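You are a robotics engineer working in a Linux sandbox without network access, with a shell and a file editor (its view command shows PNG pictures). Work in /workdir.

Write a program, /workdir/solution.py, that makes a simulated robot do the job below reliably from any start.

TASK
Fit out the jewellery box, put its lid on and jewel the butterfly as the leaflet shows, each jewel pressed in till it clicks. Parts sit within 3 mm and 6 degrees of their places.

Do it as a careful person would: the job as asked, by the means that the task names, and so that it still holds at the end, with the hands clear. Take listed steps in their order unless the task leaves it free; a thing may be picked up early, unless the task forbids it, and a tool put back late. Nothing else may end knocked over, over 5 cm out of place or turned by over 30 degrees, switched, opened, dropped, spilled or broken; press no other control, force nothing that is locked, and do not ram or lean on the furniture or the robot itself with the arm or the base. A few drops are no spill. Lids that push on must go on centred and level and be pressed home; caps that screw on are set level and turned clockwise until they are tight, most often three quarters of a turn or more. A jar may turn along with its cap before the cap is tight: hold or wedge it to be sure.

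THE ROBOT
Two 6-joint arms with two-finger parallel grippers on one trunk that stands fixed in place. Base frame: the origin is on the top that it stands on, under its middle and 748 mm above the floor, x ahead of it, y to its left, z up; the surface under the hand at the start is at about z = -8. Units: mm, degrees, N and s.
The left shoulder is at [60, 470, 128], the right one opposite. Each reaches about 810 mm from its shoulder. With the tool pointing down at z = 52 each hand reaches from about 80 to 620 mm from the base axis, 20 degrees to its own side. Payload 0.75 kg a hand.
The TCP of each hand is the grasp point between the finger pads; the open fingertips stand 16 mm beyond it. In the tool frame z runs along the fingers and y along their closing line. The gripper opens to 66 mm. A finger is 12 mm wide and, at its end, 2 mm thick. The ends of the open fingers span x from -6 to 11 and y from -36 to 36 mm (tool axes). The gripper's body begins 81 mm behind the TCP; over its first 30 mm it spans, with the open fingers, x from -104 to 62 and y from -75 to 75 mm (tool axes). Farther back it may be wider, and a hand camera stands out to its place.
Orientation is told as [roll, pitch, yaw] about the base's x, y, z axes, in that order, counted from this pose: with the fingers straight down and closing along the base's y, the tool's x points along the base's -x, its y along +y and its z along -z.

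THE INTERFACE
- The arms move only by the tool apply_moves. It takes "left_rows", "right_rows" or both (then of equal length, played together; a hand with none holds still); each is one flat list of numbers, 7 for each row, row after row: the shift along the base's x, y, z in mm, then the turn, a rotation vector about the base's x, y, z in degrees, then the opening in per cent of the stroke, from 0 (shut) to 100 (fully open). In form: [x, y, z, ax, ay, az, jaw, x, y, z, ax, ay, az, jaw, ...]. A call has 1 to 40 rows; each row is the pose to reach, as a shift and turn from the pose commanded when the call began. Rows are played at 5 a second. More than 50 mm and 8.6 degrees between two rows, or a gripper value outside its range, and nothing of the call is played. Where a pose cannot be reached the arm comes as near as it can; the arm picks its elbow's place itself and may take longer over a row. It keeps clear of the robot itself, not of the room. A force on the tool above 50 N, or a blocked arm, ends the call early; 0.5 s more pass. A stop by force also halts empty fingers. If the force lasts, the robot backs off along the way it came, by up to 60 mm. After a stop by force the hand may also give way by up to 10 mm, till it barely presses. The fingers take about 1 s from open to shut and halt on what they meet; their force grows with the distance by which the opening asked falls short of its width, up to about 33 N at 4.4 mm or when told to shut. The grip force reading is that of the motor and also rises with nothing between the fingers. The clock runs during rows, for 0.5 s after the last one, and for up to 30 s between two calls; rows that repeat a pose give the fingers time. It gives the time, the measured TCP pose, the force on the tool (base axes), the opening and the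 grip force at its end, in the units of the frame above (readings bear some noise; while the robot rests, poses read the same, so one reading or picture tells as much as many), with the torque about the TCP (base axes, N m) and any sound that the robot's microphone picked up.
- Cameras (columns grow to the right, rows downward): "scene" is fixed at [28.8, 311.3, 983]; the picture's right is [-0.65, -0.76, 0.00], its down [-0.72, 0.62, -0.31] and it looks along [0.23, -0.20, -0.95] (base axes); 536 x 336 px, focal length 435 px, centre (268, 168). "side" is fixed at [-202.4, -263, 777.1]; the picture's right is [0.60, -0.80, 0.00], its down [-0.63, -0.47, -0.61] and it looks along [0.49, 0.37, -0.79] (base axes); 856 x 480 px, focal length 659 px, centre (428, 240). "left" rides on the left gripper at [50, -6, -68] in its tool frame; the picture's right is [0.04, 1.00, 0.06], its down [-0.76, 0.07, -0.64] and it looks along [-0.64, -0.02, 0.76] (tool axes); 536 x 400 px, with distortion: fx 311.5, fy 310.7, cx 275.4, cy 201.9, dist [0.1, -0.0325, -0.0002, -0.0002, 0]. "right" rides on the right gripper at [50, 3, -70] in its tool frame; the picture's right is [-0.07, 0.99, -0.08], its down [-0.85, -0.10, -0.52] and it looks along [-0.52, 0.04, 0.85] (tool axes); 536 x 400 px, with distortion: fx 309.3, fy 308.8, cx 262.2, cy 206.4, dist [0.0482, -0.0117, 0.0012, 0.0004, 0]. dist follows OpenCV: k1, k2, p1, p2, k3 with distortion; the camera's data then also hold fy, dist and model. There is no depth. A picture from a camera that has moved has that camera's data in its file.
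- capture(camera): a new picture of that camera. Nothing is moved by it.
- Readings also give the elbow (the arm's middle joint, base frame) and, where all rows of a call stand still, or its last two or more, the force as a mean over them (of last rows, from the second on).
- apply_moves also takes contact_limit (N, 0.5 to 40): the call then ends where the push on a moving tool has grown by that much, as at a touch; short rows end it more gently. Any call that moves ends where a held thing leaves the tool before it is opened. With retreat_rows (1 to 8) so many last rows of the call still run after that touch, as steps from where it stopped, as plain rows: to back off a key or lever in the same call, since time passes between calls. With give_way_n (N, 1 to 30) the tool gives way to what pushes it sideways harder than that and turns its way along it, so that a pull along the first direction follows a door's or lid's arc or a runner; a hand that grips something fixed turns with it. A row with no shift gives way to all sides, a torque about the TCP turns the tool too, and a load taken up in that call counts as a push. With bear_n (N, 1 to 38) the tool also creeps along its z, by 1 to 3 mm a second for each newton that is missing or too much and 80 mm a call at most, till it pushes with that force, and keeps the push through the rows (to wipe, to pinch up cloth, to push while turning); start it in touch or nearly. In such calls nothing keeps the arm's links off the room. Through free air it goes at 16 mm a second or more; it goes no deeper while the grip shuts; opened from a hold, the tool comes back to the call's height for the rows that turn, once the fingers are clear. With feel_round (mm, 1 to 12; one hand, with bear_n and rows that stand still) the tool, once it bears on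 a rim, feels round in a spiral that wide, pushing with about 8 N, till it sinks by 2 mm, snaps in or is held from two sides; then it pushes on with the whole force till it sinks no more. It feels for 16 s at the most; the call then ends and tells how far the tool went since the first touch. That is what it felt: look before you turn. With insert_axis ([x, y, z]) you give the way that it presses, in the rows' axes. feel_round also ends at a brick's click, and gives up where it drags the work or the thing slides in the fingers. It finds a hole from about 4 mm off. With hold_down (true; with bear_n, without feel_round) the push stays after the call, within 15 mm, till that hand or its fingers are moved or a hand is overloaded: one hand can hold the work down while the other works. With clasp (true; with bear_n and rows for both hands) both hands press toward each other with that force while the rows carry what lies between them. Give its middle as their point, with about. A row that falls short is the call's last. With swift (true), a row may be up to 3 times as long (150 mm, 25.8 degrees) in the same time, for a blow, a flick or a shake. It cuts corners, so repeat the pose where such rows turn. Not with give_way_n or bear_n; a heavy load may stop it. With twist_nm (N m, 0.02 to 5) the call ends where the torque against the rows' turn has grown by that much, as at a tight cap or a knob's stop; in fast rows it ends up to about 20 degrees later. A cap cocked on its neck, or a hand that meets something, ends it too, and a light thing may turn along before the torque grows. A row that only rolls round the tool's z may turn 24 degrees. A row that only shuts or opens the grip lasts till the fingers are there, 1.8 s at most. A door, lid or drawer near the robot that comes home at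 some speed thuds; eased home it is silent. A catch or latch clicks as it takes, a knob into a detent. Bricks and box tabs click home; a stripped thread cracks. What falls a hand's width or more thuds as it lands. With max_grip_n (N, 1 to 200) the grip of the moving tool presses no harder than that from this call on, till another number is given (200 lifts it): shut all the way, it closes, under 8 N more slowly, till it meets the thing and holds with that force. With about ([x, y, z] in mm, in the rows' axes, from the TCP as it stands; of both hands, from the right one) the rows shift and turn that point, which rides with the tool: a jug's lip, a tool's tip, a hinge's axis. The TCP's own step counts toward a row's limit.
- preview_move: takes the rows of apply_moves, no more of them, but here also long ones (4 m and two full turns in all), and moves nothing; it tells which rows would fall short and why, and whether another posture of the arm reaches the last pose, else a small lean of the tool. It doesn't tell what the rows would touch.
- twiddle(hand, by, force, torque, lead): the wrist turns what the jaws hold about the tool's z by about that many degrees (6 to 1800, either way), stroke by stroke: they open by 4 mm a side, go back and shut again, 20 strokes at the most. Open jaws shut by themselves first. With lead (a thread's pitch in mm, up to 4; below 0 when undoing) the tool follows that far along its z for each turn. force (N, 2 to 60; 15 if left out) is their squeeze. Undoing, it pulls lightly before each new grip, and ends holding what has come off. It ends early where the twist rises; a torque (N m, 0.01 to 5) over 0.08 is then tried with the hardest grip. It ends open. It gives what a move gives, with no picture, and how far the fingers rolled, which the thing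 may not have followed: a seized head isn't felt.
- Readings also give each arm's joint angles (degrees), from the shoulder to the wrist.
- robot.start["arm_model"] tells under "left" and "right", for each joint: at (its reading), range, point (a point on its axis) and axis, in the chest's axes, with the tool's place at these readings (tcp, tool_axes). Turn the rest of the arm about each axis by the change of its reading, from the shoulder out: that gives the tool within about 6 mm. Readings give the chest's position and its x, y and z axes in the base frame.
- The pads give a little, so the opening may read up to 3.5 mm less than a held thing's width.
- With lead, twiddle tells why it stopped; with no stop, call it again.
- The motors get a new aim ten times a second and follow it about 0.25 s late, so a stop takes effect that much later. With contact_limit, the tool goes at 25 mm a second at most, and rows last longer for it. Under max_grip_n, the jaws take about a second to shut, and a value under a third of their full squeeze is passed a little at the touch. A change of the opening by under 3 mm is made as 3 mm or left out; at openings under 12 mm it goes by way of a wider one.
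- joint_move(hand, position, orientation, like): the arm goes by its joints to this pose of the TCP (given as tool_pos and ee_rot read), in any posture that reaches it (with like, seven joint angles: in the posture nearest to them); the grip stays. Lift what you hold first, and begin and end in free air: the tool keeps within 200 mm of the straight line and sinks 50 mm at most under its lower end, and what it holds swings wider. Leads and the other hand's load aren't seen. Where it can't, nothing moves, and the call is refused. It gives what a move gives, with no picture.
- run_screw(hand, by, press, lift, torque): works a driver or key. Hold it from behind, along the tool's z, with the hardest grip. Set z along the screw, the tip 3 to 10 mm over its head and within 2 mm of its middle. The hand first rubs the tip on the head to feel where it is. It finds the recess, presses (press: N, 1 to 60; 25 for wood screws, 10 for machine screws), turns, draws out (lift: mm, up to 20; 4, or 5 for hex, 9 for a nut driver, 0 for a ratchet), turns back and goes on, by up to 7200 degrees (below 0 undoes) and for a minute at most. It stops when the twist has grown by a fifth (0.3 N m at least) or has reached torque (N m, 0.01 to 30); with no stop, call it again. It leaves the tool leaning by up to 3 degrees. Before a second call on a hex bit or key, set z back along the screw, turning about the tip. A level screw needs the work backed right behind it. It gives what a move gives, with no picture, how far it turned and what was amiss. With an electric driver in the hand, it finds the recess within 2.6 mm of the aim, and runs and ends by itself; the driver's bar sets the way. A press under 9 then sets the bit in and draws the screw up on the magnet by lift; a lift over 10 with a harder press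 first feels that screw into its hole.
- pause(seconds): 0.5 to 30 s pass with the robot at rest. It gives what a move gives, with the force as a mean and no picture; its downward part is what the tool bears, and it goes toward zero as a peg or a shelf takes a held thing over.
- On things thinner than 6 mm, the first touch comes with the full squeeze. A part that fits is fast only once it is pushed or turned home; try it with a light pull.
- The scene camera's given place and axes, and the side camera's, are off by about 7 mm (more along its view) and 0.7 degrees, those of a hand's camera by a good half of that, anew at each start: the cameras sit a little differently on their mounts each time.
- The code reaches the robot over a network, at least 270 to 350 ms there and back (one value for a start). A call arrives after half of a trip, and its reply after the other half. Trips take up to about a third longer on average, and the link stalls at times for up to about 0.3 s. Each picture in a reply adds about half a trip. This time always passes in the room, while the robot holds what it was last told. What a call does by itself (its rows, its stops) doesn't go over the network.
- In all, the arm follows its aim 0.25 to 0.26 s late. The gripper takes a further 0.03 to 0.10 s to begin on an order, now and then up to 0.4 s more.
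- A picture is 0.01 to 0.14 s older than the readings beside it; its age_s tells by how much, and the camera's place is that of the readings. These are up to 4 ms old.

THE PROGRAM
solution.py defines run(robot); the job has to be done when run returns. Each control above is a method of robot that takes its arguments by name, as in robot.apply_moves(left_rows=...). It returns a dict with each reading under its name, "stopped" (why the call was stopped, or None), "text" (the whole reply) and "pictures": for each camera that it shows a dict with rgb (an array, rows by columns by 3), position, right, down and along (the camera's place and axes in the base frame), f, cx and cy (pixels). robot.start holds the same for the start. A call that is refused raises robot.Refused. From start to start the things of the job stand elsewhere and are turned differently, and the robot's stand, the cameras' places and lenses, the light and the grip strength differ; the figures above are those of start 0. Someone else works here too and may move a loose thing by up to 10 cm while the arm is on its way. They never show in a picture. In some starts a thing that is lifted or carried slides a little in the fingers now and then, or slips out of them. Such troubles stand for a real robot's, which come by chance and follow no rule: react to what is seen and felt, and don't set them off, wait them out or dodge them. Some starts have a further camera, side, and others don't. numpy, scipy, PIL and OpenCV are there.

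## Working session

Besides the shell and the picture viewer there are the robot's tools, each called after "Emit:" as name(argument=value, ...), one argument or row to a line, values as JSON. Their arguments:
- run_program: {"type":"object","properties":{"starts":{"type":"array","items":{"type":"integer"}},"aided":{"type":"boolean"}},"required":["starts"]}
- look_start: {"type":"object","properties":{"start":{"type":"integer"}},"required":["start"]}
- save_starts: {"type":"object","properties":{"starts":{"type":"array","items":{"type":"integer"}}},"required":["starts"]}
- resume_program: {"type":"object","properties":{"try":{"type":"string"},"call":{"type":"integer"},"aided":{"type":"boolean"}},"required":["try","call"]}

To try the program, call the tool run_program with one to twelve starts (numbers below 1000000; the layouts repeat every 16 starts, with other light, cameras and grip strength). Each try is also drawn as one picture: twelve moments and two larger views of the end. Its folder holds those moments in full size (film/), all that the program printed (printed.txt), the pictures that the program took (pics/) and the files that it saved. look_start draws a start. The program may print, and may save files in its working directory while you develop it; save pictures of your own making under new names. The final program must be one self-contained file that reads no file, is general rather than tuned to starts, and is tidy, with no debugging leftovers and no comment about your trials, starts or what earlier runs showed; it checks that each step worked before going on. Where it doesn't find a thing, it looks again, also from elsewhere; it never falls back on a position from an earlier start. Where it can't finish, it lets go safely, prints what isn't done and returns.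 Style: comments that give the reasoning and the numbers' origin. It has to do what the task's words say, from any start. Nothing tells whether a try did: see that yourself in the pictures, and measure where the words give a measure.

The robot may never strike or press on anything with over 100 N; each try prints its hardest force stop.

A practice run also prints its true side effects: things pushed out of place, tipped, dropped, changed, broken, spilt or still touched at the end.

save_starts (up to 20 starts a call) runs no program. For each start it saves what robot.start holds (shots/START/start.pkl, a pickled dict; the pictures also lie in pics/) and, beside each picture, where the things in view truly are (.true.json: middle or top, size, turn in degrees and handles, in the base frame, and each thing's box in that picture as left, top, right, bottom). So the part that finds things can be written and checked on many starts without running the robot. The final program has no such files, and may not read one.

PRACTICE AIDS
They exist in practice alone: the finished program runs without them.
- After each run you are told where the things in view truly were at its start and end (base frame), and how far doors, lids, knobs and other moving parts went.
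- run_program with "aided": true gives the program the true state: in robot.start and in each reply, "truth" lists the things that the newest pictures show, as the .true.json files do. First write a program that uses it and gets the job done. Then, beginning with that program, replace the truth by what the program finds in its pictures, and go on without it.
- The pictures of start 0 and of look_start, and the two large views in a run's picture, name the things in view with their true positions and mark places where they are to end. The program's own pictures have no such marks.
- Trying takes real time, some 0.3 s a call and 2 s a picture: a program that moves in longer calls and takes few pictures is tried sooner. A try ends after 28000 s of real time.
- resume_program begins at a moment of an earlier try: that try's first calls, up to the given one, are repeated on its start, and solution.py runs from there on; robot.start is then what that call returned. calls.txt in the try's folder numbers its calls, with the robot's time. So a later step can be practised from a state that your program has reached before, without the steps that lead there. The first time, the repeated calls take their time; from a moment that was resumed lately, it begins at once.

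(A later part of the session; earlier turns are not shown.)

```bash
cd /workdir && ls -la . src && cat build.py && cat src/00* src/10* src/20*
```

```text
.:
total 437820
drwxr-xr-x  8 agent agent      4096 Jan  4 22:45 .
drwxr-xr-x 22 root  root       4096 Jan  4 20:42 ..
-rw-r--r--  1 agent agent       841 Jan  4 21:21 an1.py
-rw-r--r--  1 agent agent       530 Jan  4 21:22 an2.py
-rw-r--r--  1 agent agent      1239 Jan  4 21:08 base0.py
-rw-r--r--  1 agent agent 111683368 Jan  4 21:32 box0.pkl
-rw-r--r--  1 agent agent      2563 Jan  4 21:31 box0.py
-rw-r--r--  1 agent agent       233 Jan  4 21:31 build.py
-rw-r--r--  1 agent agent 307175795 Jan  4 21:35 cal0.pkl
-rw-r--r--  1 agent agent      1565 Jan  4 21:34 cal0.py
-rw-r--r--  1 agent agent      2007 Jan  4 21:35 cal1.py
-rw-r--r--  1 agent agent      1510 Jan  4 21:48 cal2.py
-rw-r--r--  1 agent agent      3004 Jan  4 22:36 cal3.py
-rw-r--r--  1 agent agent      1886 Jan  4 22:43 cal4.py
-rw-r--r--  1 agent agent      2987 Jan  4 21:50 dev_log.py
-rw-r--r--  1 agent agent      2927 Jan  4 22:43 du.py
-rw-r--r--  1 agent agent      2797 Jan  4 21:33 fing0.py
-rw-r--r--  1 agent agent      1121 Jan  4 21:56 fr0.py
-rw-r--r--  1 agent agent      1045 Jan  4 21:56 fr1.py
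-rw-r--r--  1 agent agent      1337 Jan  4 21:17 kin0.py
-rw-r--r--  1 agent agent  23337197 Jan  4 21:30 lid0.pkl
-rw-r--r--  1 agent agent      4214 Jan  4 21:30 lid0.py
-rw-r--r--  1 agent agent   5768531 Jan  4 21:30 lidtex.npy
-rw-r--r--  1 agent agent       681 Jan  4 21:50 mkres.py
-rw-r--r--  1 agent agent       694 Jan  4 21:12 mont.py
-rw-r--r--  1 agent agent      6522 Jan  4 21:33 mounts.pkl
drwxr-xr-x  2 agent agent      4096 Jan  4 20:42 pics
-rw-r--r--  1 agent agent       959 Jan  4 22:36 recal.py
-rw-r--r--  1 agent agent      4845 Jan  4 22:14 res.py
drwxr-xr-x 31 agent agent      4096 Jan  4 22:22 runs
drwxr-xr-x 22 agent agent      4096 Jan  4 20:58 shots
-rw-r--r--  1 agent agent     50107 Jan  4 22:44 sol.py
-rw-r--r--  1 agent agent     50107 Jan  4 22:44 solution.py
drwxr-xr-x  2 agent agent      4096 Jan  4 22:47 src
drwxr-xr-x  3 agent agent      4096 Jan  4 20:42 start0
-rw-r--r--  1 agent agent       476 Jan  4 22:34 t1.py
-rw-r--r--  1 agent agent      2614 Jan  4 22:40 t10.py
-rw-r--r--  1 agent agent      1161 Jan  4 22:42 t11.py
-rw-r--r--  1 agent agent      2771 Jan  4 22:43 t12.py
-rw-r--r--  1 agent agent      1003 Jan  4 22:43 t13.py
-rw-r--r--  1 agent agent      1170 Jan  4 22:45 t14.py
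-rw-r--r--  1 agent agent       935 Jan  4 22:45 t15.py
-rw-r--r--  1 agent agent       325 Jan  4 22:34 t2.py
-rw-r--r--  1 agent agent       533 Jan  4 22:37 t3.py
-rw-r--r--  1 agent agent       643 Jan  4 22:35 t4.py
-rw-r--r--  1 agent agent      1249 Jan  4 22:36 t5.py
-rw-r--r--  1 agent agent      1042 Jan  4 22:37 t6.py
-rw-r--r--  1 agent agent      1631 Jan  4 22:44 t7.py
-rw-r--r--  1 agent agent      2626 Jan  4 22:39 t8.py
-rw-r--r--  1 agent agent      1298 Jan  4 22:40 t9.py
-rw-r--r--  1 agent agent       963 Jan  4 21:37 t_scan.py
-rw-r--r--  1 agent agent       972 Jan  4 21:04 truth.py
drwxr-xr-x  2 agent agent      4096 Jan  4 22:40 v
-rw-r--r--  1 agent agent       770 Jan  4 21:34 wing0.py
-rw-r--r--  1 agent agent      1131 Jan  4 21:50 x1.py
-rw-r--r--  1 agent agent      1649 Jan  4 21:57 x2.py
-rw-r--r--  1 agent agent      1941 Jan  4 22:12 x3.py
-rw-r--r--  1 agent agent      1864 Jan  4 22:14 x4.py
-rw-r--r--  1 agent agent      1540 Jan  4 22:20 x5.py
-rw-r--r--  1 agent agent       629 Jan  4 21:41 x_cal.py
-rw-r--r--  1 agent agent      1229 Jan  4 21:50 x_help.py

src:
total 80
drwxr-xr-x 2 agent agent  4096 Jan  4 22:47 .
drwxr-xr-x 8 agent agent  4096 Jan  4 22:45 ..
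-rw-r--r-- 1 agent agent  2439 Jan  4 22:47 10_geometry.py
-rw-r--r-- 1 agent agent 12956 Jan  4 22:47 20_arm.py
-rw-r--r-- 1 agent agent 16703 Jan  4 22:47 30_view.py
-rw-r--r-- 1 agent agent  7815 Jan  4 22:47 40_shapes.py
-rw-r--r-- 1 agent agent  8900 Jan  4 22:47 45_things.py
-rw-r--r-- 1 agent agent 12074 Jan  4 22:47 50_bench.py
import glob,sys
src='\n'.join(open(f).read().rstrip('\n')+'\n' for f in sorted(glob.glob('src/*.py')))
open('sol.py','w').write(src)
extra=''.join('\n\n'+open(f).read() for f in sys.argv[1:])
open('solution.py','w').write(src+extra)
import copy
import itertools
from functools import partial

import cv2
import numpy as np
from scipy.interpolate import CubicSpline
from scipy.linalg import block_diag
from scipy.optimize import least_squares
from scipy.spatial.transform import Rotation

# ---------------------------------------------------------------------------------------------
# Geometry. Lengths are in mm and angles in degrees; a pose is a 4 x 4 matrix.
# ---------------------------------------------------------------------------------------------

X, Y, Z = np.eye(3)


def unit(v):
    v = np.asarray(v, float)
    return v / np.maximum(np.linalg.norm(v, axis=-1, keepdims=True), 1e-9)


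def norm(v):
    return np.linalg.norm(v, axis=-1)


def wrap(angle, period=360.0):
    return (angle + period / 2) % period - period / 2


def rot_y(angle):
    c, s = np.cos(np.radians(angle)), np.sin(np.radians(angle))
    return np.array([[c, 0, s], [0, 1, 0], [-s, 0, c]])


def rot_z(angle):
    c, s = np.cos(np.radians(angle)), np.sin(np.radians(angle))
    return np.array([[c, -s, 0], [s, c, 0], [0, 0, 1]])


def rot(vector):
    return cv2.Rodrigues(np.radians(np.asarray(vector, float)))[0]


def rot_vector(R):
    return Rotation.from_matrix(R).as_rotvec(degrees=True)


def pose(position=(0, 0, 0), R=np.eye(3)):
    T = np.eye(4)
    T[:3, :3], T[:3, 3] = R, position
    return T


def inverse(T):
    return pose(-T[:3, :3].T @ T[:3, 3], T[:3, :3].T)


def apply(T, points):
    return np.asarray(points, float) @ T[:3, :3].T + T[:3, 3]


def shifted(T, shift):
    return pose(T[:3, 3] + shift, T[:3, :3])


def twist_pose(twist):
    """The pose for a shift and a rotation vector, six numbers."""
    return pose(twist[:3], rot(twist[3:]))


def pose_twist(T):
    return np.r_[T[:3, 3], rot_vector(T[:3, :3])]


def heading(vector):
    return np.degrees(np.arctan2(vector[1], vector[0]))


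def angle_between(a, b):
    return np.degrees(np.arccos(np.clip(unit(a) @ unit(b), -1, 1)))


def grid(xs, ys, zs=(0,)):
    return np.array(list(itertools.product(xs, ys, zs)), float)


def ring(radius, count, z=0.0):
    a = np.arange(count) * 2 * np.pi / count
    return np.c_[radius * np.cos(a), radius * np.sin(a), np.full(count, z)]



def tilt(T):
    return angle_between(T[:3, 2], Z)


def level(T):
    """The pose, set upright by the shortest turn."""
    return pose(T[:3, 3], rot(unit(np.cross(T[:3, 2] + 1e-6 * X, Z)) * tilt(T)) @ T[:3, :3])

# ---------------------------------------------------------------------------------------------
# The arms.
# ---------------------------------------------------------------------------------------------

class Trouble(Exception):
    """A step went wrong. Whoever catches this looks again and starts the step afresh."""


FINGERS_DOWN = np.diag([-1.0, 1.0, -1.0])
STROKE = 66.0
JOINTS = [0, 1, 3, 4, 5, 6]              # the third of the seven joint readings is a dummy
ELBOW_BEND = 11.23                       # the upper arm leans forward by this at zero (from arm_model)
# From stepping each joint to and fro: its stiffness in N m per degree, and how far friction holds it off its
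# command when it bears no load. The arm sags as if this weight (N) hung on its fingertips.
STIFFNESS = np.array([1.5, 3.2, 3.8, 1.5, 1.5, 0.2])
PLAY = np.array([0.15, 0.1, 0.15, 0.15, 0.27, 0.15])
WEIGHT = 7.0
TIP = np.array([2.0, 0.0, 16.0])         # between the very ends of the fingers (tool frame)
# The gripper's rails, the bracket on one side of them and the camera on the other.
HAND_POINTS = np.vstack([grid((-35, 35), (-75, -35, 0, 35, 75), (-70,)), grid((-104, -70), (-30, 30), (-81, -140)),
                         grid((40, 70), (-20, 20), (-55,))])


class Arm:
    """One arm: its kinematics, its errors, and moves that make up for its friction."""

    def __init__(self, robot, name):
        self.robot, self.name = robot, name
        model = robot.start["arm_model"][name]
        points = np.array(model["point"])
        self.side = np.sign(model["axis"][0][2])                 # the left arm is the mirror image
        self.shoulder = points[1] + robot.start["chest position"]
        self.upper, self.fore = norm(points[3] - points[1]), norm(points[5] - points[3])
        self.hand = norm(model["tcp"] - points[5])
        self.limits = np.array(model["range"])[JOINTS]
        self.errors = np.zeros(18)       # zero errors of the joints, twist of the shoulder, twist of the hand
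        self.learnt = np.zeros((2, 6))   # further lag of each joint going up and going down
        self.opening = STROKE
        self.load, self.hold = None, None    # the part in the fingers, and its pose in the tool's frame
        self.clicks = 0
        self.read(robot.start)
        self.aim, self.aim_known = self.command(self.q, 0), False
        self.mount = inverse(self.chain(self.q)[0]) @ View(robot.start["pictures"][name]).pose

    def chain(self, q):
        """The tool's pose as the motors tell it, with a point on each joint's axis and that axis."""
        waist = rot_z(self.side * q[0])
        elbow = self.shoulder + (waist @ rot_y(q[1] + ELBOW_BEND))[:, 2] * self.upper
        fore = waist @ rot_y(q[1] + q[2]) @ rot_z(self.side * q[3])
        wrist = elbow + fore[:, 2] * self.fore
        tool = fore @ rot_y(q[4]) @ rot_z(self.side * q[5])
        axes = [self.side * Z, waist[:, 1], waist[:, 1], self.side * fore[:, 2], fore[:, 1], self.side * tool[:, 2]]
        return pose(wrist + tool[:, 2] * self.hand, tool), [self.shoulder] * 2 + [elbow] + [wrist] * 3, axes

    def unchain(self, T, least_bend=0.0):
        """The joints for such a pose, elbow up and wrist bent down. Out of reach, it comes as near as it can."""
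        wrist = T[:3, 3] - T[:3, 2] * self.hand - self.shoulder
        cosine = np.clip((wrist @ wrist - self.upper ** 2 - self.fore ** 2) / (2 * self.upper * self.fore), -1, 1)
        bend = max(np.arccos(cosine), np.radians(least_bend))
        lean = np.arctan2(norm(wrist[:2]), wrist[2]) - np.arctan2(self.fore * np.sin(bend),
                                                                 self.upper + self.fore * cosine)
        M = (rot_z(heading(wrist)) @ rot_y(np.degrees(lean + bend))).T @ T[:3, :3]
        return np.array([self.side * heading(wrist), np.degrees(lean) - ELBOW_BEND, np.degrees(bend) + ELBOW_BEND,
                         self.side * heading(M[:, 2]), angle_between(M[:, 2], Z),
                         self.side * heading((-M[2, 0], M[2, 1]))])

    def tool(self, q=None, errors=None):
        """Where the fingers truly are at these joint readings."""
        errors = self.errors if errors is None else errors
        T = shifted(self.chain((self.q if q is None else q) + errors[:6])[0], -self.shoulder)
        return shifted(twist_pose(errors[6:12]) @ T @ twist_pose(errors[12:]), self.shoulder)

    def joints_for(self, T):
        zeros, base, hand = self.errors.reshape(3, 6)
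        T = inverse(twist_pose(base)) @ shifted(T, -self.shoulder) @ inverse(twist_pose(hand))
        return self.unchain(shifted(T, self.shoulder), least_bend=12) - zeros

    def margin(self, T):
        """By how many degrees this pose is clear of the joints' limits; below zero it is out of reach."""
        q = self.joints_for(T)
        own_base = (norm((T[:3, 3] - self.shoulder)[:2]) - 170) / 3
        # A nearly straight elbow or wrist makes small moves of the tool into large ones of the joints.
        return min((q - self.limits[:, 0]).min() - 2, (self.limits[:, 1] - q).min() - 2,
                   q[2] - ELBOW_BEND - 22, q[4] - 20, own_base)

    def read(self, reply):
        turn = Rotation.from_euler("xyz", reply[self.name + "_ee_rot"], degrees=True).as_matrix()
        self.q = self.unchain(pose(reply[self.name + "_tool_pos"], turn @ FINGERS_DOWN))
        self.gap = reply[self.name + "_finger_gap"]
        self.push = reply[self.name + "_wrist_force"][2]
        self.reply = reply

    def lowest(self, T):
        """The height of the lowest point of the hand, and of what it holds, at this pose."""
        held = [apply(self.hold, self.load.hull)] if self.load else []
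        return apply(T, np.vstack([TIP, HAND_POINTS] + held))[:, 2].min()

    def rehome(self, T):
        """Go to a pose in free air by an absolute command, so that the commanded pose is known."""
        self.aim = self.command(self.joints_for(T), 0)
        T = self.chain(self.aim)[0]
        turn = Rotation.from_matrix(T[:3, :3] @ FINGERS_DOWN).as_euler("xyz", degrees=True)
        self.read(self.robot.joint_move(hand=self.name, position=T[:3, 3].tolist(), orientation=turn.tolist(),
                                        like=np.insert(self.aim, 2, 0).tolist()))
        self.aim_known = True

    def play(self, aims, **options):
        """Command these joint angles one after the other, a row each (more where a step is too long)."""
        steps, last = [], self.aim
        for aim in aims:
            twist = pose_twist(inverse(self.chain(last)[0]) @ self.chain(aim)[0])
            count = int(max(norm(twist[:3]) / 46, norm(twist[3:]) / 8.2)) + 1
            steps += list(np.linspace(last, aim, count + 1)[1:])
            last = aim
        for first in range(0, len(steps), 40):
            start, rows = self.chain(self.aim)[0], []
            for aim in steps[first:first + 40]:
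                T = self.chain(aim)[0]
                rows += [*(T - start)[:3, 3], *rot_vector(T[:3, :3] @ start[:3, :3].T), 100 * self.opening / STROKE]
            reply = self.robot.apply_moves(**{self.name + "_rows": [float(v) for v in rows]}, **options)
            self.read(reply)
            self.aim = aim
            self.clicks += sum("snap" in line or "click" in line
                               for line in reply["text"].splitlines() if "heard" in line)
            if reply["stopped"] or "out of reach" in reply["text"]:
                self.aim, self.aim_known = self.q, False
                raise Trouble(f"the {self.name} arm fell short: {reply['stopped'] or 'out of reach'}")

    def command(self, q, way):
        """What to command for the joints to come to these angles, each going its way (+1, -1, or 0 if unknown)."""
        sag = self.yielding(-WEIGHT * Z, q)
        return q - sag + way * (PLAY + 0.6 * np.abs(sag)) - np.abs(way) * np.where(way > 0, *self.learnt)

    def follow(self, path, learn=True):
        """Lead the joints along a path. In free air, what each then falls short by is made up for next time."""
        anchor, way, aims = self.q, np.zeros(6), [self.aim]
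        for q in path:
            going = (np.abs(q - anchor) > 0.1) | ((q - anchor) * way > 0)
            way, anchor = np.where(going, np.sign(q - anchor), way), np.where(going, q, anchor)
            aims.append(np.where(going, self.command(q, way), aims[-1]))
        self.play(aims[1:] + aims[-1:])
        if learn:
            self.learnt += 0.35 * np.clip(self.q - path[-1], -0.4, 0.4) * [way > 0, way < 0]
            self.learnt = self.learnt.clip(-0.6, 0.6)

    def swing(self, *poses):
        """A long move through free air, slowing toward its end: on straight lines, turning as the joints can."""
        path = [self.q]
        for T in poses:
            first, last = path[-1], self.joints_for(T)
            start, end = self.tool(first), self.tool(last)
            count = round(max(norm((end - start)[:3, 3]) / 38, norm(last - first) / 9) + 0.45)
            for share in np.arange(1, count + 1) / count:
                q = first + (last - first) * share
                straight = pose((start + (end - start) * share)[:3, 3], self.tool(q)[:3, :3])
                straight[2, 3] += (1 - share) * self.lowest(start) + share * self.lowest(end) - self.lowest(straight)
                path.append(self.joints_for(straight) if self.margin(straight) > 0 else q)
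        if len(path) > 1:
            self.follow(path[1:-1] + [0.25 * path[-2] + 0.75 * path[-1], path[-1]])

    def glide(self, T, step=12.0, learn=True):
        """A straight move of up to so many mm a row. It ends slowly, since the joints overshoot a quick stop."""
        start = self.tool()
        twist = pose_twist(inverse(start) @ T)
        length, left = max(norm(twist[:3]), 2 * norm(twist[3:]), 0.1), [0.0]
        while left[-1] < length:
            left.append(left[-1] + min(step, 1.4 + 0.3 * left[-1]))
        self.follow([self.joints_for(start @ twist_pose(twist * (1 - rest / length))) for rest in left[-2::-1]], learn)

    def settle(self, T, within=0.7):
        """Get onto a pose. Tiny steps only make the joints stick and slip, so each try is a new, steady run-up."""
        goal = self.joints_for(T)
        for _ in range(6):
            miss = apply(T, TIP) - apply(self.tool(), TIP)
            twisted = abs(pose_twist(inverse(self.tool()) @ T)[5]) > 0.7 * within
            if norm(miss * (1, 1, 0.4)) < within and not twisted:
                return
            aside = abs(np.cross(unit(T[:3, 3] - self.shoulder), miss)[2]) > 0.6 * within
            run_up = self.joints_for(shifted(T, Z * 7)) - goal + np.array([0.8, 0, 0, -1.4, 0, 0]) * aside
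            run_up[5] += 1.4 * (aside or twisted)
            self.follow([goal + run_up * share for share in (0.6, 1, 1, 0.8, 0.6, 0.4, 0.2, 0)])

    def jaws(self, opening, **options):
        self.opening = min(opening, STROKE)
        self.play([self.aim] * 2, **options)

    def yielding(self, force, q):
        """How far the joints give way to a force on the fingertips."""
        T, points, axes = self.chain(q + self.errors[:6])
        return np.cross(axes, apply(T, TIP) - points) @ force / 1000 / STIFFNESS

    def look(self):
        view = View(self.robot.capture(camera=self.name)["pictures"][self.name])
        view.arm, view.q, view.gap = self, self.q, self.gap
        self.register(view)
        return view

    def register(self, view):
        """Give a picture of this hand its true pose, and blank the fingers out."""
        view.pose = self.tool(view.q) @ self.mount
        view.free[:] = 1
        # Behind the outline a finger swells into its carriage, which fills the picture's corner.
        outline = np.vstack([(24, 90, -38), (22, 40, -38), FINGER, (-32, 8, -64), (-32, 150, -64)]) + Y * view.gap / 2
        for points in (outline, outline * MIRROR_Y):
            chain = line_edges(points, spacing=1.0, closed=True)[0]
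            pixels = view.pixels(apply(inverse(self.mount), chain)).round().astype(np.int32)
            cv2.fillPoly(view.free, [pixels], 0)
            cv2.polylines(view.free, [pixels], True, 0, 5)

    def fit_mount(self, views):
        """Find the camera's true place on the hand from the fingers' outline; it errs most along its view."""
        targets = [(view, lambda eye, gap=view.gap: finger_edges(gap),
                    lambda twist: inverse(self.mount @ twist_pose(twist))) for view in views]
        for view in views:
            view.free[:] = 1
        spread = np.diag([3, 3, 6, 0.3, 0.3, 0.3]) ** 2
        best = max((fit_edges(targets, spread, (32, 16, 8, 4, 2), np.r_[start, 0, 0, 0])
                    for start in grid((-3, 3), (0,), (-10, 0, 10))), key=lambda fit: fit.found)
        if best.share < 0.6:
            raise Trouble(f"the {self.name} camera does not see its fingers")
        self.mount = self.mount @ twist_pose(best.values)
        for view in views:
            self.register(view)cat: 'src/00*': No such file or directory
```

```bash
cd /workdir && cat src/30* src/40*
```

```text
# ---------------------------------------------------------------------------------------------
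# Pictures, and fitting the edges of a known shape to them.
# ---------------------------------------------------------------------------------------------

# Kinds of edge, and the mix of red, green and blue that shows each.
ANY, BRIGHTER, REDDER, PINK, PURPLE, BLUE, TEAL = range(7)
CONTRASTS = np.array([[0, 0, 0], [0.33, 0.33, 0.33], [0.9, -0.7, 0],
                      [0.89, -1.34, 0.45], [0.5, -1.37, 0.87], [-0.64, -0.13, 0.77], [-1, 1, 0]], np.float32)
# The stones' hues as the cameras see them: log(red / green) + i log(blue / green).
HUES = {PINK: 0.52 + 0.26j, PURPLE: 0.35 + 0.6j, BLUE: -0.29 + 0.35j, TEAL: -0.75 + 0.02j}


class View:
    """A picture with its lens, and the best guess of where the camera was."""

    def __init__(self, picture):
        self.rgb = np.asarray(picture["rgb"], np.float32)
        self.focal = np.array([picture["f"], picture.get("fy", picture["f"])])
        # The given centre counts from the picture's corner, OpenCV from the first pixel's middle.
        self.centre = np.array([picture["cx"], picture["cy"]]) - 0.5
        self.dist = np.array(picture.get("dist", np.zeros(5)), float)
        axes = np.array([picture["right"], picture["down"], picture["along"]]).T
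        self.pose = pose(picture["position"], Rotation.from_matrix(axes).as_matrix())
        self.free = np.ones(self.rgb.shape[:2], np.uint8)      # 0 where the hand hides the room

    def pixels(self, points):
        """Where points of the camera's frame appear; those far out of sight land off the picture."""
        depth = np.maximum(points[..., 2], 1.0)
        x, y = points[..., 0] / depth, points[..., 1] / depth
        k1, k2, p1, p2 = self.dist[:4]
        r2 = np.minimum(x * x + y * y, 2.0)
        bend = 1 + k1 * r2 + k2 * r2 * r2 + 2 * np.clip(p1 * y + p2 * x, -0.05, 0.05)
        return np.stack([x * bend + p2 * r2, y * bend + p1 * r2], -1) * self.focal + self.centre

    def trace(self, T, points, directions):
        """The pixels of edge points of a shape at this pose in the camera's frame, and the normals to their left."""
        pixels = self.pixels(apply(T, points))
        return pixels, unit(self.pixels(apply(T, points + 0.1 * directions)) - pixels)[:, ::-1] * [1, -1]

    def project(self, points):
        return self.pixels(apply(inverse(self.pose), points))

    def shows(self, pixels):
        return sample(self.free, pixels, cv2.INTER_NEAREST) > 0

    def without(self, things):
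        """The same view with these things blanked out."""
        view = copy.copy(self)
        view.free = self.free.copy()
        for thing in things:
            outline = cv2.convexHull(self.project(apply(thing.pose, thing.hull)).clip(-9999, 9999).astype(np.int32))
            cv2.fillConvexPoly(view.free, outline, 0)
            cv2.polylines(view.free, [outline], True, 0, 3)
        return view


def sample(image, pixels, how=cv2.INTER_LINEAR):
    """The image's values at an array of pixel positions; 0 outside it."""
    where = np.asarray(pixels, np.float32)
    shape = where.shape[:-1] + image.shape[2:]
    if where.size == 0:
        return np.zeros(shape, image.dtype)
    where = np.clip(where, -99, 9999).reshape(len(where) if where.ndim > 2 else 1, -1, 2)
    return cv2.remap(image, where, None, how).reshape(shape)


def tint(rgb, colour):
    """From 0 to 1, how well pixels have a jewel's colour; for ANY, the grey of its metal."""
    light = np.log(rgb + 20)
    hue = light[..., 0] - light[..., 1] + 1j * (light[..., 2] - light[..., 1])
    if colour == ANY:
        return np.clip(1.2 - np.abs(hue - 0.02 - 0.05j) / 0.22, 0, 1)
    return np.clip((hue / HUES[colour]).real - 1.3 * np.abs((hue / HUES[colour]).imag), 0, 1)


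def clear_step(rgb, kind):
    """How large a step has to be to count as clear: dark wood shows only faint ones, and hues go by ratios."""
    return np.where(kind >= PINK, (rgb + 20) / 8, np.sqrt(rgb.mean(-1, keepdims=True) + 20))


def slopes(rgb, seen, kind, blur):
    """A map of the steps: vectors of a length up to 1, across each. Where it may go either way, angles count twice."""
    rgb = cv2.GaussianBlur(rgb, (0, 0), 0.8)
    slope = cv2.Sobel(rgb, -1, 1, 0, scale=0.25) + 1j * cv2.Sobel(rgb, -1, 0, 1, scale=0.25)
    slope /= clear_step(rgb, kind)
    slope = (slope ** 2).mean(2) if kind == ANY else slope @ CONTRASTS[kind]
    slope *= cv2.erode(seen.astype(np.uint8), np.ones((7, 7))) / (np.abs(slope) + 0.7)
    return cv2.GaussianBlur(np.dstack([slope.real, slope.imag]).astype(np.float32), (0, 0), blur)


def wanted_slopes(normals, signs):
    """What that map has to show at edges with these normals."""
    way = normals @ [1, 1j]
    way = np.where(signs == ANY, way ** 2, way * np.sign(signs))
    return np.c_[way.real, way.imag].astype(np.float32)


def edge_candidates(view, pixels, normals, signs, reach):
    """The steps in colour along each normal: (offsets in pixels, strengths from 0 to 1).

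    A sign tells what has to rise along the normal (or, with a minus, to fall).
    """
    offsets = np.arange(-reach - 1.5, reach + 1.6, 0.5)
    line = pixels[:, None] + offsets[:, None] * normals[:, None]
    beside = normals[:, None, ::-1] * [1, -1]
    profile = sum(sample(view.rgb, line + k * beside, cv2.INTER_CUBIC) for k in (-1, 0, 1)) / 3
    step = profile[:, 3:] - profile[:, :-3]
    step /= clear_step(cv2.blur(profile, (15, 1))[:, 1:-2].clip(0), np.abs(signs)[:, None, None])
    size = np.einsum("nkc,nc->nk", step, CONTRASTS[np.abs(signs)] * np.sign(signs)[:, None])
    size = np.where(signs[:, None] == ANY, norm(step) / np.sqrt(3), size)
    seen = view.shows(line)
    before, here, after = size[:, :-2], size[:, 1:-1], size[:, 2:]
    peak = (here > before) & (here >= after) & (here > 0.25) & seen[:, :-5] & seen[:, 5:]
    fine = 0.25 * (before - after) / np.minimum(before - 2 * here + after, -1e-6)
    strength = np.where(peak, here ** 2 / (here ** 2 + 1.0), 0)
    best = np.argsort(-strength, axis=1)[:, :5]
    return (np.take_along_axis(offsets[2:-3] + 0.25 + fine * peak, best, 1),
            np.take_along_axis(strength, best, 1))


class Fit:
    """What fit_edges found: the values, and the number and the share of edges seen."""

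    def __init__(self, values, found, sought):
        self.values, self.found = values, found
        self.share = found / max(sought, 1)


def fit_edges(targets, covariance, reaches, start=None):
    """Adjust some values till the edges of shapes fall on steps in the pictures.

    A target is (view, edges, place): place(values) is the shape's pose in the camera's frame, and
    edges(eye) gives the points, directions and signs of the edges that an eye at that point of the
    shape's frame sees. The values are expected near zero, with that covariance. Every point is drawn
    to all steps near it, softly; the reach (pixels) and the softness shrink from round to round.
    """
    prior = np.linalg.inv(covariance)
    count = len(prior)
    values = np.zeros(count) if start is None else np.array(start, float)
    for reach in reaches:
        rows, offsets, strengths = [], [], []
        for view, edges, place in targets:
            T = place(values)
            points, directions, signs = edges(inverse(T)[:3, 3])
            pixels, normals = view.trace(T, points, directions)
            keep = view.shows(pixels - 2 * normals) & view.shows(pixels + 2 * normals)
            if keep.sum() < 3:
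                continue
            points, pixels, normals = points[keep], pixels[keep], normals[keep]
            moves = [view.pixels(apply(place(values + 0.01 * e), points)) - pixels for e in np.eye(count)]
            rows.append(np.einsum("kni,ni->nk", np.array(moves), normals) / 0.01)
            offset, strength = edge_candidates(view, pixels, normals, signs[keep], reach)
            offsets.append(offset)
            strengths.append(strength)
        if not rows:
            return Fit(values, 0, 0)
        rows, offsets, strengths = np.vstack(rows), np.vstack(offsets), np.vstack(strengths)
        change = np.zeros(count)
        for softness in np.geomspace(reach / 2, reach / 4, 8):
            miss = offsets - (rows @ change)[:, None]
            pull = strengths * np.exp(-0.5 * (miss / softness) ** 2)
            pull /= pull.sum(1, keepdims=True) + 0.3
            # Neighbouring points err together, so each counts as if it were a pixel or more off.
            pull /= max(softness, 1.0) ** 2
            information = rows.T @ (rows * pull.sum(1, keepdims=True))
            change = np.linalg.solve(information + prior, rows.T @ (pull * offsets).sum(1) - prior @ values)
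        values = values + change
    hits = (np.abs(offsets - (rows @ change)[:, None]) < 1.0) & (strengths > 0.1)
    return Fit(values, hits.any(1).sum(), len(rows))


def line_edges(corners, sign=ANY, spacing=4.0, closed=False):
    """Edge points along a chain of corners. The sign tells what is more on the left of the way, as it is seen."""
    corners = np.array(corners, float)
    sides = np.diff(np.vstack([corners, corners[:closed]]), axis=0)
    ends = np.round(np.cumsum(norm(sides)) / spacing).astype(int)
    counts = np.diff(ends, prepend=0)
    side = np.repeat(np.arange(len(sides)), counts)
    shares = 1 - (ends[side] - np.arange(len(side)) - 0.5) / counts[side]
    return corners[side] + sides[side] * shares[:, None], unit(sides)[side], np.full(len(side), sign)


def rectangle_edges(half_x, half_y, z, sign=ANY, spacing=4.0):
    corners = [(half_x, half_y, z), (-half_x, half_y, z), (-half_x, -half_y, z), (half_x, -half_y, z)]
    return line_edges(corners, sign, spacing, closed=True)


def circle_edges(centre, radius, count, sign=ANY):
    spokes = ring(1, count)
    return np.asarray(centre) + radius * spokes, np.cross(Z, spokes), np.full(count, sign)


def join(*edges):
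    return tuple(np.concatenate(part) for part in zip(*edges))


def select(edges, keep):
    return tuple(part[keep] for part in edges)


def unhidden(edges, eye, blocks):
    """Those edge points that no block (lowest corner, highest corner) hides from the eye."""
    points = edges[0]
    ray = eye - points + 1e-9
    keep = np.ones(len(points), bool)
    for low, high in blocks:
        a, b = (np.add(low, 0.1) - points) / ray, (np.add(high, -0.1) - points) / ray
        keep &= np.minimum(a, b).max(1).clip(0) > np.maximum(a, b).min(1)
    return select(edges, keep)


class Outline:
    """The outline of a convex body, given by points on it, as an eye sees it."""

    def __init__(self, points, eye):
        right = unit(np.cross(Z + 1e-4 * X, eye))
        self.eye, self.axes = eye, np.c_[right, np.cross(unit(eye), right), -unit(eye)]
        self.corners = points[cv2.convexHull(self.flat(points).astype(np.float32), returnPoints=False)[:, 0]]

    def flat(self, points):
        seen = (points - self.eye) @ self.axes
        return seen[:, :2] / seen[:, 2:] * norm(self.eye)

    def edges(self, sign, spacing):
        return line_edges(self.corners, sign, spacing, closed=True)

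    def covers(self, edges):
        corners = self.flat(self.corners)
        inward = unit(np.roll(corners, -1, 0) - corners)[:, ::-1] * [-1, 1]
        return (self.flat(edges[0]) @ inward.T - (corners * inward).sum(1) > -0.01).all(1)


def level_grid(middle, cell, count):
    steps = (np.arange(count) - (count - 1) / 2) * cell
    return np.stack(np.broadcast_arrays(steps[:, None], steps, 0), -1) + middle


def top_down(view, places):
    """The picture as it lies on a grid of places, and which of them are seen."""
    pixels = view.project(places)
    return sample(view.rgb, pixels), view.shows(pixels)


def spots(flat, places, colour, largest):
    """(strength, place) of the lone spots of a colour, up to a width, that top-down pictures agree on."""
    def disc(width):
        return cv2.getStructuringElement(cv2.MORPH_ELLIPSE, (int(width / cell) | 1,) * 2)

    cell, total = places[1, 0, 0] - places[0, 0, 0], 0
    for rgb, seen in flat:
        # Closing fills in glints and grooves, the small opening wipes out lines, the large one is the background.
        tinted = cv2.morphologyEx(np.float32(tint(rgb, colour) * seen), cv2.MORPH_CLOSE, disc(6))
        behind = cv2.dilate(cv2.erode(np.where(seen, tinted, 1), disc(largest)) * seen, disc(largest))
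        total = total + (cv2.morphologyEx(tinted, cv2.MORPH_OPEN, disc(10 if colour == ANY else 2)) - behind).clip(0)
    mean = cv2.GaussianBlur(np.float32(total / (sum(seen for _, seen in flat) + 0.5)), (0, 0), largest / 8 / cell)
    peaks = np.argwhere((mean == cv2.dilate(mean, disc(0.8 * largest))) & (mean > 0.06))
    around = sample(mean, peaks[:, None, ::-1] + ring(0.62 * largest / cell, 24)[:, :2])
    return [(mean[i, j] - np.sort(rim)[-2], places[i, j]) for (i, j), rim in zip(peaks, around)]


def scan(views, edges, middle, radius, yaws, cell, count=3):
    """The best few level poses of a shape around a point, by how well its level edges meet steps.

    Gives (score, pose) pairs. The shape's origin stays at the point's height.
    """
    points, directions, signs = select(edges, np.abs(edges[1][:, 2]) < 0.01)
    half, rim = int(radius / cell), int(norm(points[:, :2]).max() / cell) + 2
    size, width = 2 * (half + rim) + 1, 2 * half + 1
    fields = {}
    for z, kind in set(zip(points[:, 2], np.abs(signs))):
        flat = [top_down(view, level_grid(middle + Z * z, cell / 2, 2 * size)) for view in views]
        field = sum(slopes(rgb, seen, kind, 1.2) for rgb, seen in flat) / (sum(seen for _, seen in flat) + 1)[..., None]
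        fields[z, kind] = cv2.split(cv2.resize(field.astype(np.float32), (size, size), interpolation=cv2.INTER_AREA))
    scores = np.zeros((len(yaws), width, width), np.float32)
    for score, yaw in zip(scores, yaws):
        corners = (points @ rot_z(yaw).T / cell).round().astype(int) + rim
        wanted = wanted_slopes((directions @ rot_z(yaw + 90).T)[:, [1, 0]], signs)
        for (i, j, _), z, sign, weights in zip(corners, points[:, 2], signs, wanted):
            for weight, field in zip(weights, fields[z, abs(sign)]):
                score += weight * field[i:i + width, j:j + width]
    scores /= len(points)
    found = []
    for _ in range(count):
        k, i, j = np.unravel_index(scores.argmax(), scores.shape)
        found.append((scores[k, i, j], pose(np.add(middle, ((i - half) * cell, (j - half) * cell, 0)), rot_z(yaws[k]))))
        scores[max(k - 3, 0):k + 4, max(i - 3, 0):i + 4, max(j - 3, 0):j + 4] = -1
    return found


def match(views, edges, turns, places, blur):
    """For a small shape that may lie any way up: each turn at its best place, the best first."""
    middle, scores = places.mean(0), np.zeros((len(turns), len(places)))
    for view in views:
        fields, shifts = {}, (view.project(places) - view.project(middle))[:, None]
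        for score, R in zip(scores, turns):
            T = inverse(view.pose) @ pose(middle, R)
            points, directions, signs = edges(inverse(T)[:3, 3])
            pixels, normals = view.trace(T, points, directions)
            wanted = wanted_slopes(normals, signs)
            for kind in set(np.abs(signs)):
                if kind not in fields:
                    fields[kind] = slopes(view.rgb, view.free, kind, blur * view.focal[0] / norm(T[:3, 3]))
                these = np.abs(signs) == kind
                score += np.einsum("pek,ek->p", sample(fields[kind], pixels[these] + shifts), wanted[these])
            score -= 0.1 * view.shows(pixels).sum()            # or else the turn with the most edges wins
    return [pose(places[scores[k].argmax()], turns[k]) for k in np.argsort(-scores.max(1))]


def fit_pose(views, edges, T, spread, reaches, starts=((0, 0, 0),), axes=np.eye(3)):
    """Refine a shape's pose. Spread: how far it may be off along and about these axes of its own frame.

    The arm bends a little with its posture, so the pictures before the last may each be off by a millimetre.
    """
    def place(k, values):
        slip = values[6 + 2 * k:][:2] if k < len(views) - 1 else (0, 0)
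        return shifted(seen[k] @ twist_pose(values[:6]), (*slip, 0))

    seen = [inverse(view.pose) @ T for view in views]
    targets = [(view, edges, partial(place, k)) for k, view in enumerate(views)]
    spread = block_diag(block_diag(axes, axes) * spread, 0.5 * np.eye(2 * len(views) - 2))
    fit = max((fit_edges(targets, spread @ spread.T, reaches, np.r_[start, np.zeros(len(spread) - len(start))])
               for start in starts), key=lambda fit: fit.found)
    fit.pose = T @ twist_pose(fit.values[:6])
    return fit

# ---------------------------------------------------------------------------------------------
# The kit. Its sizes are measured from rectified hand-camera pictures of the parts.
# ---------------------------------------------------------------------------------------------

# Box: origin under its middle, x along it, the clasp toward -y. Pairs of ribs form 5 mm slots.
BOX_X, BOX_Y, BOX_TOP, WALL, FLOOR, SLOT_X = 90.0, 65.0, 50.0, 9.0, 9.0, 28.7
INNER_X, INNER_Y = BOX_X - WALL, BOX_Y - WALL
BOX_BLOCKS = [((-BOX_X, -BOX_Y, 0), (BOX_X, -INNER_Y, BOX_TOP)), ((-BOX_X, INNER_Y, 0), (BOX_X, BOX_Y, BOX_TOP)),
              ((-BOX_X, -BOX_Y, 0), (-INNER_X, BOX_Y, BOX_TOP)), ((INNER_X, -BOX_Y, 0), (BOX_X, BOX_Y, BOX_TOP)),
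              ((-BOX_X, -BOX_Y, 0), (BOX_X, BOX_Y, FLOOR))]

# Lid: origin in the middle of the wings' face, the head toward +y. The body is its handle.
LID_HOLES = np.array([(side * x, y, 0) for x, y in ((30, 20), (26, -16), (58, 10), (62, 38), (50, -34))
                      for side in (1, -1)], float)
HOLE_RADIUS = 3.55
LID_FACE, LID_ON_BOX = 16.5, 60.5        # the face's height when the lid lies on the table, and on the box
HANDLE_BLOCK = ((-9, -36, 0), (9, 30, 23))
# A right wing: a point inside it, and the outline's distance from there at every 10 degrees.
WINGS = [((46, 26), [36.7, 38.3, 40.7, 44.0, 47.2, 45.6, 40.0, 35.3, 31.9, 29.5, 27.7, 26.5,
                     25.8, 25.5, 25.9, 26.9, 28.4, 30.4, 33.0, 36.0, 38.2, 41.5, 40.6, 35.8,
                     31.2, 28.9, 27.8, 27.6, 28.4, 30.1, 32.8, 35.0, 36.0, 35.7, 35.5, 35.9]),
         ((39, -27), [31.9, 30.7, 29.7, 28.1, 26.5, 24.8, 23.6, 23.1, 23.1, 23.7, 25.0, 27.2,
                      31.7, 36.1, 37.7, 33.4, 30.8, 29.4, 26.7, 24.5, 22.7, 21.7, 21.1, 21.2,
                      21.7, 22.9, 24.5, 26.5, 29.0, 31.6, 34.6, 36.4, 36.4, 35.9, 35.1, 33.6])]

# Board on which the parts come: origin under its middle; it has loose holes for the jewels' pegs.
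BOARD_X, BOARD_Y, BOARD_TOP = 102.0, 92.0, 11.0
BOARD_HOLES = grid((-84, -42, 0, 42, 84), (-72, -30), (BOARD_TOP,))

# Outline of the +y finger as its camera sees it (tool frame, jaws shut): back, tip, inner edge.
FINGER = np.array([(17.8, 25.5, -37.8), (7.0, 1.5, 16.1), (6.9, 0.1, 16.1), (-2.9, 0, 15.85), (-24.7, 6.1, -44.1)])
MIRROR_X, MIRROR_Y = np.array([-1, 1, 1]), np.array([1, -1, 1])


def with_mirror_image(edges, mirror):
    return join(edges, (edges[0] * mirror, -edges[1] * mirror, edges[2]))


def finger_edges(gap):
    return with_mirror_image(line_edges(FINGER + Y * gap / 2, -BRIGHTER, 1.5), MIRROR_Y)


def box_edges(eye):
    # The box's edges are rounded off, so they show a little inside its true size. The rim is seen against the
    # box's own darker side where that shows, else against the mat.
    points, directions, _ = rectangle_edges(BOX_X - 0.15, BOX_Y - 0.15, BOX_TOP)
    outward = np.cross(directions, Z)
    side_shows = ((eye - points) * outward).sum(1) > 0
    edges = [(points - 0.4 * outward * side_shows[:, None], directions, np.where(side_shows, BRIGHTER, REDDER)),
             rectangle_edges(INNER_X + 0.2, INNER_Y + 0.2, BOX_TOP),
             rectangle_edges(INNER_X + 0.2, INNER_Y + 0.2, FLOOR + 1.3, BRIGHTER),
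             rectangle_edges(BOX_X - 0.4, BOX_Y - 0.4, 1.8, REDDER, 8)]
    edges += [line_edges([corner, corner + Z * BOX_TOP])
              for corner in grid((-1, 1), (-1, 1)) * (BOX_X - 0.4, BOX_Y - 0.4, 0)]
    return unhidden(join(*edges), eye, [(np.add(low, 0.6), np.add(high, -0.6)) for low, high in BOX_BLOCKS])


def wing_edges():
    edges = []
    for middle, radii in WINGS:
        outline = CubicSpline(np.arange(37) * 10, radii + radii[:1], bc_type="periodic")
        points = ring(1, 72) * outline(np.arange(72) * 5)[:, None] + (*middle, 0)
        directions = unit(np.roll(points, -1, 0) - np.roll(points, 1, 0))
        # Close to the body the wings run into each other and have no outline.
        keep = (points[:, 0] > 13) & ((np.abs(points[:, 1]) > 5) | (points[:, 0] > 44))
        edges.append(select((points, directions, np.full(72, BRIGHTER)), keep))
    return with_mirror_image(join(*edges), MIRROR_X)


BUTTERFLY = join(wing_edges(), *[circle_edges(hole, HOLE_RADIUS, 12, -BRIGHTER) for hole in LID_HOLES])


def lid_edges(eye):
    return unhidden(BUTTERFLY, eye, [HANDLE_BLOCK])


def board_edges(eye):
    return join(rectangle_edges(BOARD_X, BOARD_Y, BOARD_TOP),
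                *[circle_edges(hole, HOLE_RADIUS, 12, -BRIGHTER) for hole in BOARD_HOLES])


# The loose parts have their origins in their middles.
DIVIDER_HALF, DIVIDER_TOP = 2.0, 14.0
PAD_HALVES = np.array([22.5, 25.0, 15.5])
PAD_BLOCK = grid((-22.5, 22.5), (-25, 25), (-15.5, 4.5))
BALL = np.vstack([ring(np.cos(a), 16, np.sin(a)) for a in np.radians([0, 22, 45, 68, 90])])
PAD_ROLLS = [np.vstack([BALL * 8.1 + (x, y, 7.4) for x in (-14.4, 14.4)]) for y in (-16.7, 0, 16.7)]
# A jewel's origin is in the middle of its metal bezel; the peg is under that and the coloured crown on top.
BEZEL, PEG_RADIUS, PEG_END = 4.5, 3.0, 10.5
SMALL, LARGE = 9.0, 12.0


def divider_edges(half):
    """The light top face of a divider; that of the long one is parted by its notches."""
    ends = [-half, half] if half < 70 else [-half, -SLOT_X - 3, -SLOT_X + 3, SLOT_X - 3, SLOT_X + 3, half]
    edges = []
    for a, b in np.reshape(ends, (-1, 2)):
        corners = np.array([(a, -1, 1), (b, -1, 1), (b, 1, 1), (a, 1, 1), (a, -1, 1)]) * (1, DIVIDER_HALF, DIVIDER_TOP)
        # Only the short ends tell where it is along its length, so their points lie closer.
        edges += [line_edges(corners[k:k + 2], BRIGHTER, 0.7 if k % 2 else 4) for k in range(4)]
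    return join(*edges)


def pad_edges(eye):
    bodies = [Outline(points, eye) for points in [PAD_BLOCK] + PAD_ROLLS]
    edges = []
    for body in bodies:
        rim = body.edges(PURPLE, 2.5)
        others = [other for other in bodies if other is not body]
        inner = np.any([other.covers(rim) for other in others], 0)
        edges.append(select(rim, ~inner))
        if body is not bodies[0] and eye[2] > 0.3 * norm(eye):
            # A roll stands out light against the groove beside it, unless a nearer roll is in the way.
            grooves = (np.abs(rim[0][:, :2]) < (15, 18)).all(1)
            for other in others[1:]:
                if norm(other.corners.mean(0) - eye) < norm(body.corners.mean(0) - eye):
                    grooves &= ~other.covers(rim)
            edges.append(select(body.edges(BRIGHTER, 2.5), grooves))
    return join(*edges)


def jewel_edges(radius, colour, eye):
    stone, foot = radius - 1.1, 0.96 * radius
    crown = Outline(np.vstack([ring(stone, 32, BEZEL), ring(0.8 * stone, 16, BEZEL + 0.32 * radius),
                               ring(0.42 * stone, 8, BEZEL + 0.44 * radius)]), eye)
    bezel = Outline(np.vstack([ring(radius, 32, BEZEL), ring(foot, 32, -BEZEL)]), eye)
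    peg = Outline(np.vstack([ring(PEG_RADIUS, 16, -BEZEL), ring(PEG_RADIUS, 16, 1.4 - PEG_END),
                             ring(PEG_RADIUS - 1, 8, 0.4 - PEG_END)]), eye)
    top, middle, bottom = crown.edges(colour, 1.2), bezel.edges(ANY, 2.2), peg.edges(ANY, 1.8)
    if eye[2] > BEZEL:
        # Close to the bright rim, the bezel's own faint outline would be taken for it.
        by_rim = Outline(ring(radius + 1.5, 16, BEZEL), eye).covers(middle)
        return join(top, select(middle, ~by_rim), select(bottom, ~bezel.covers(bottom)))
    girdle = circle_edges(Z * BEZEL, radius, 48, colour)
    back = line_edges(ring(foot, 32, -BEZEL)[::-1], ANY, 1.4, closed=True)
    return join(select(top, ~bezel.covers(top)), select(girdle, crown.covers(girdle) & (girdle[0] @ (eye * [1, 1, 0]) > 0)),
                select(middle, np.abs(middle[0][:, 2]) < BEZEL - 0.1), select(back, ~peg.covers(back)), bottom)
```

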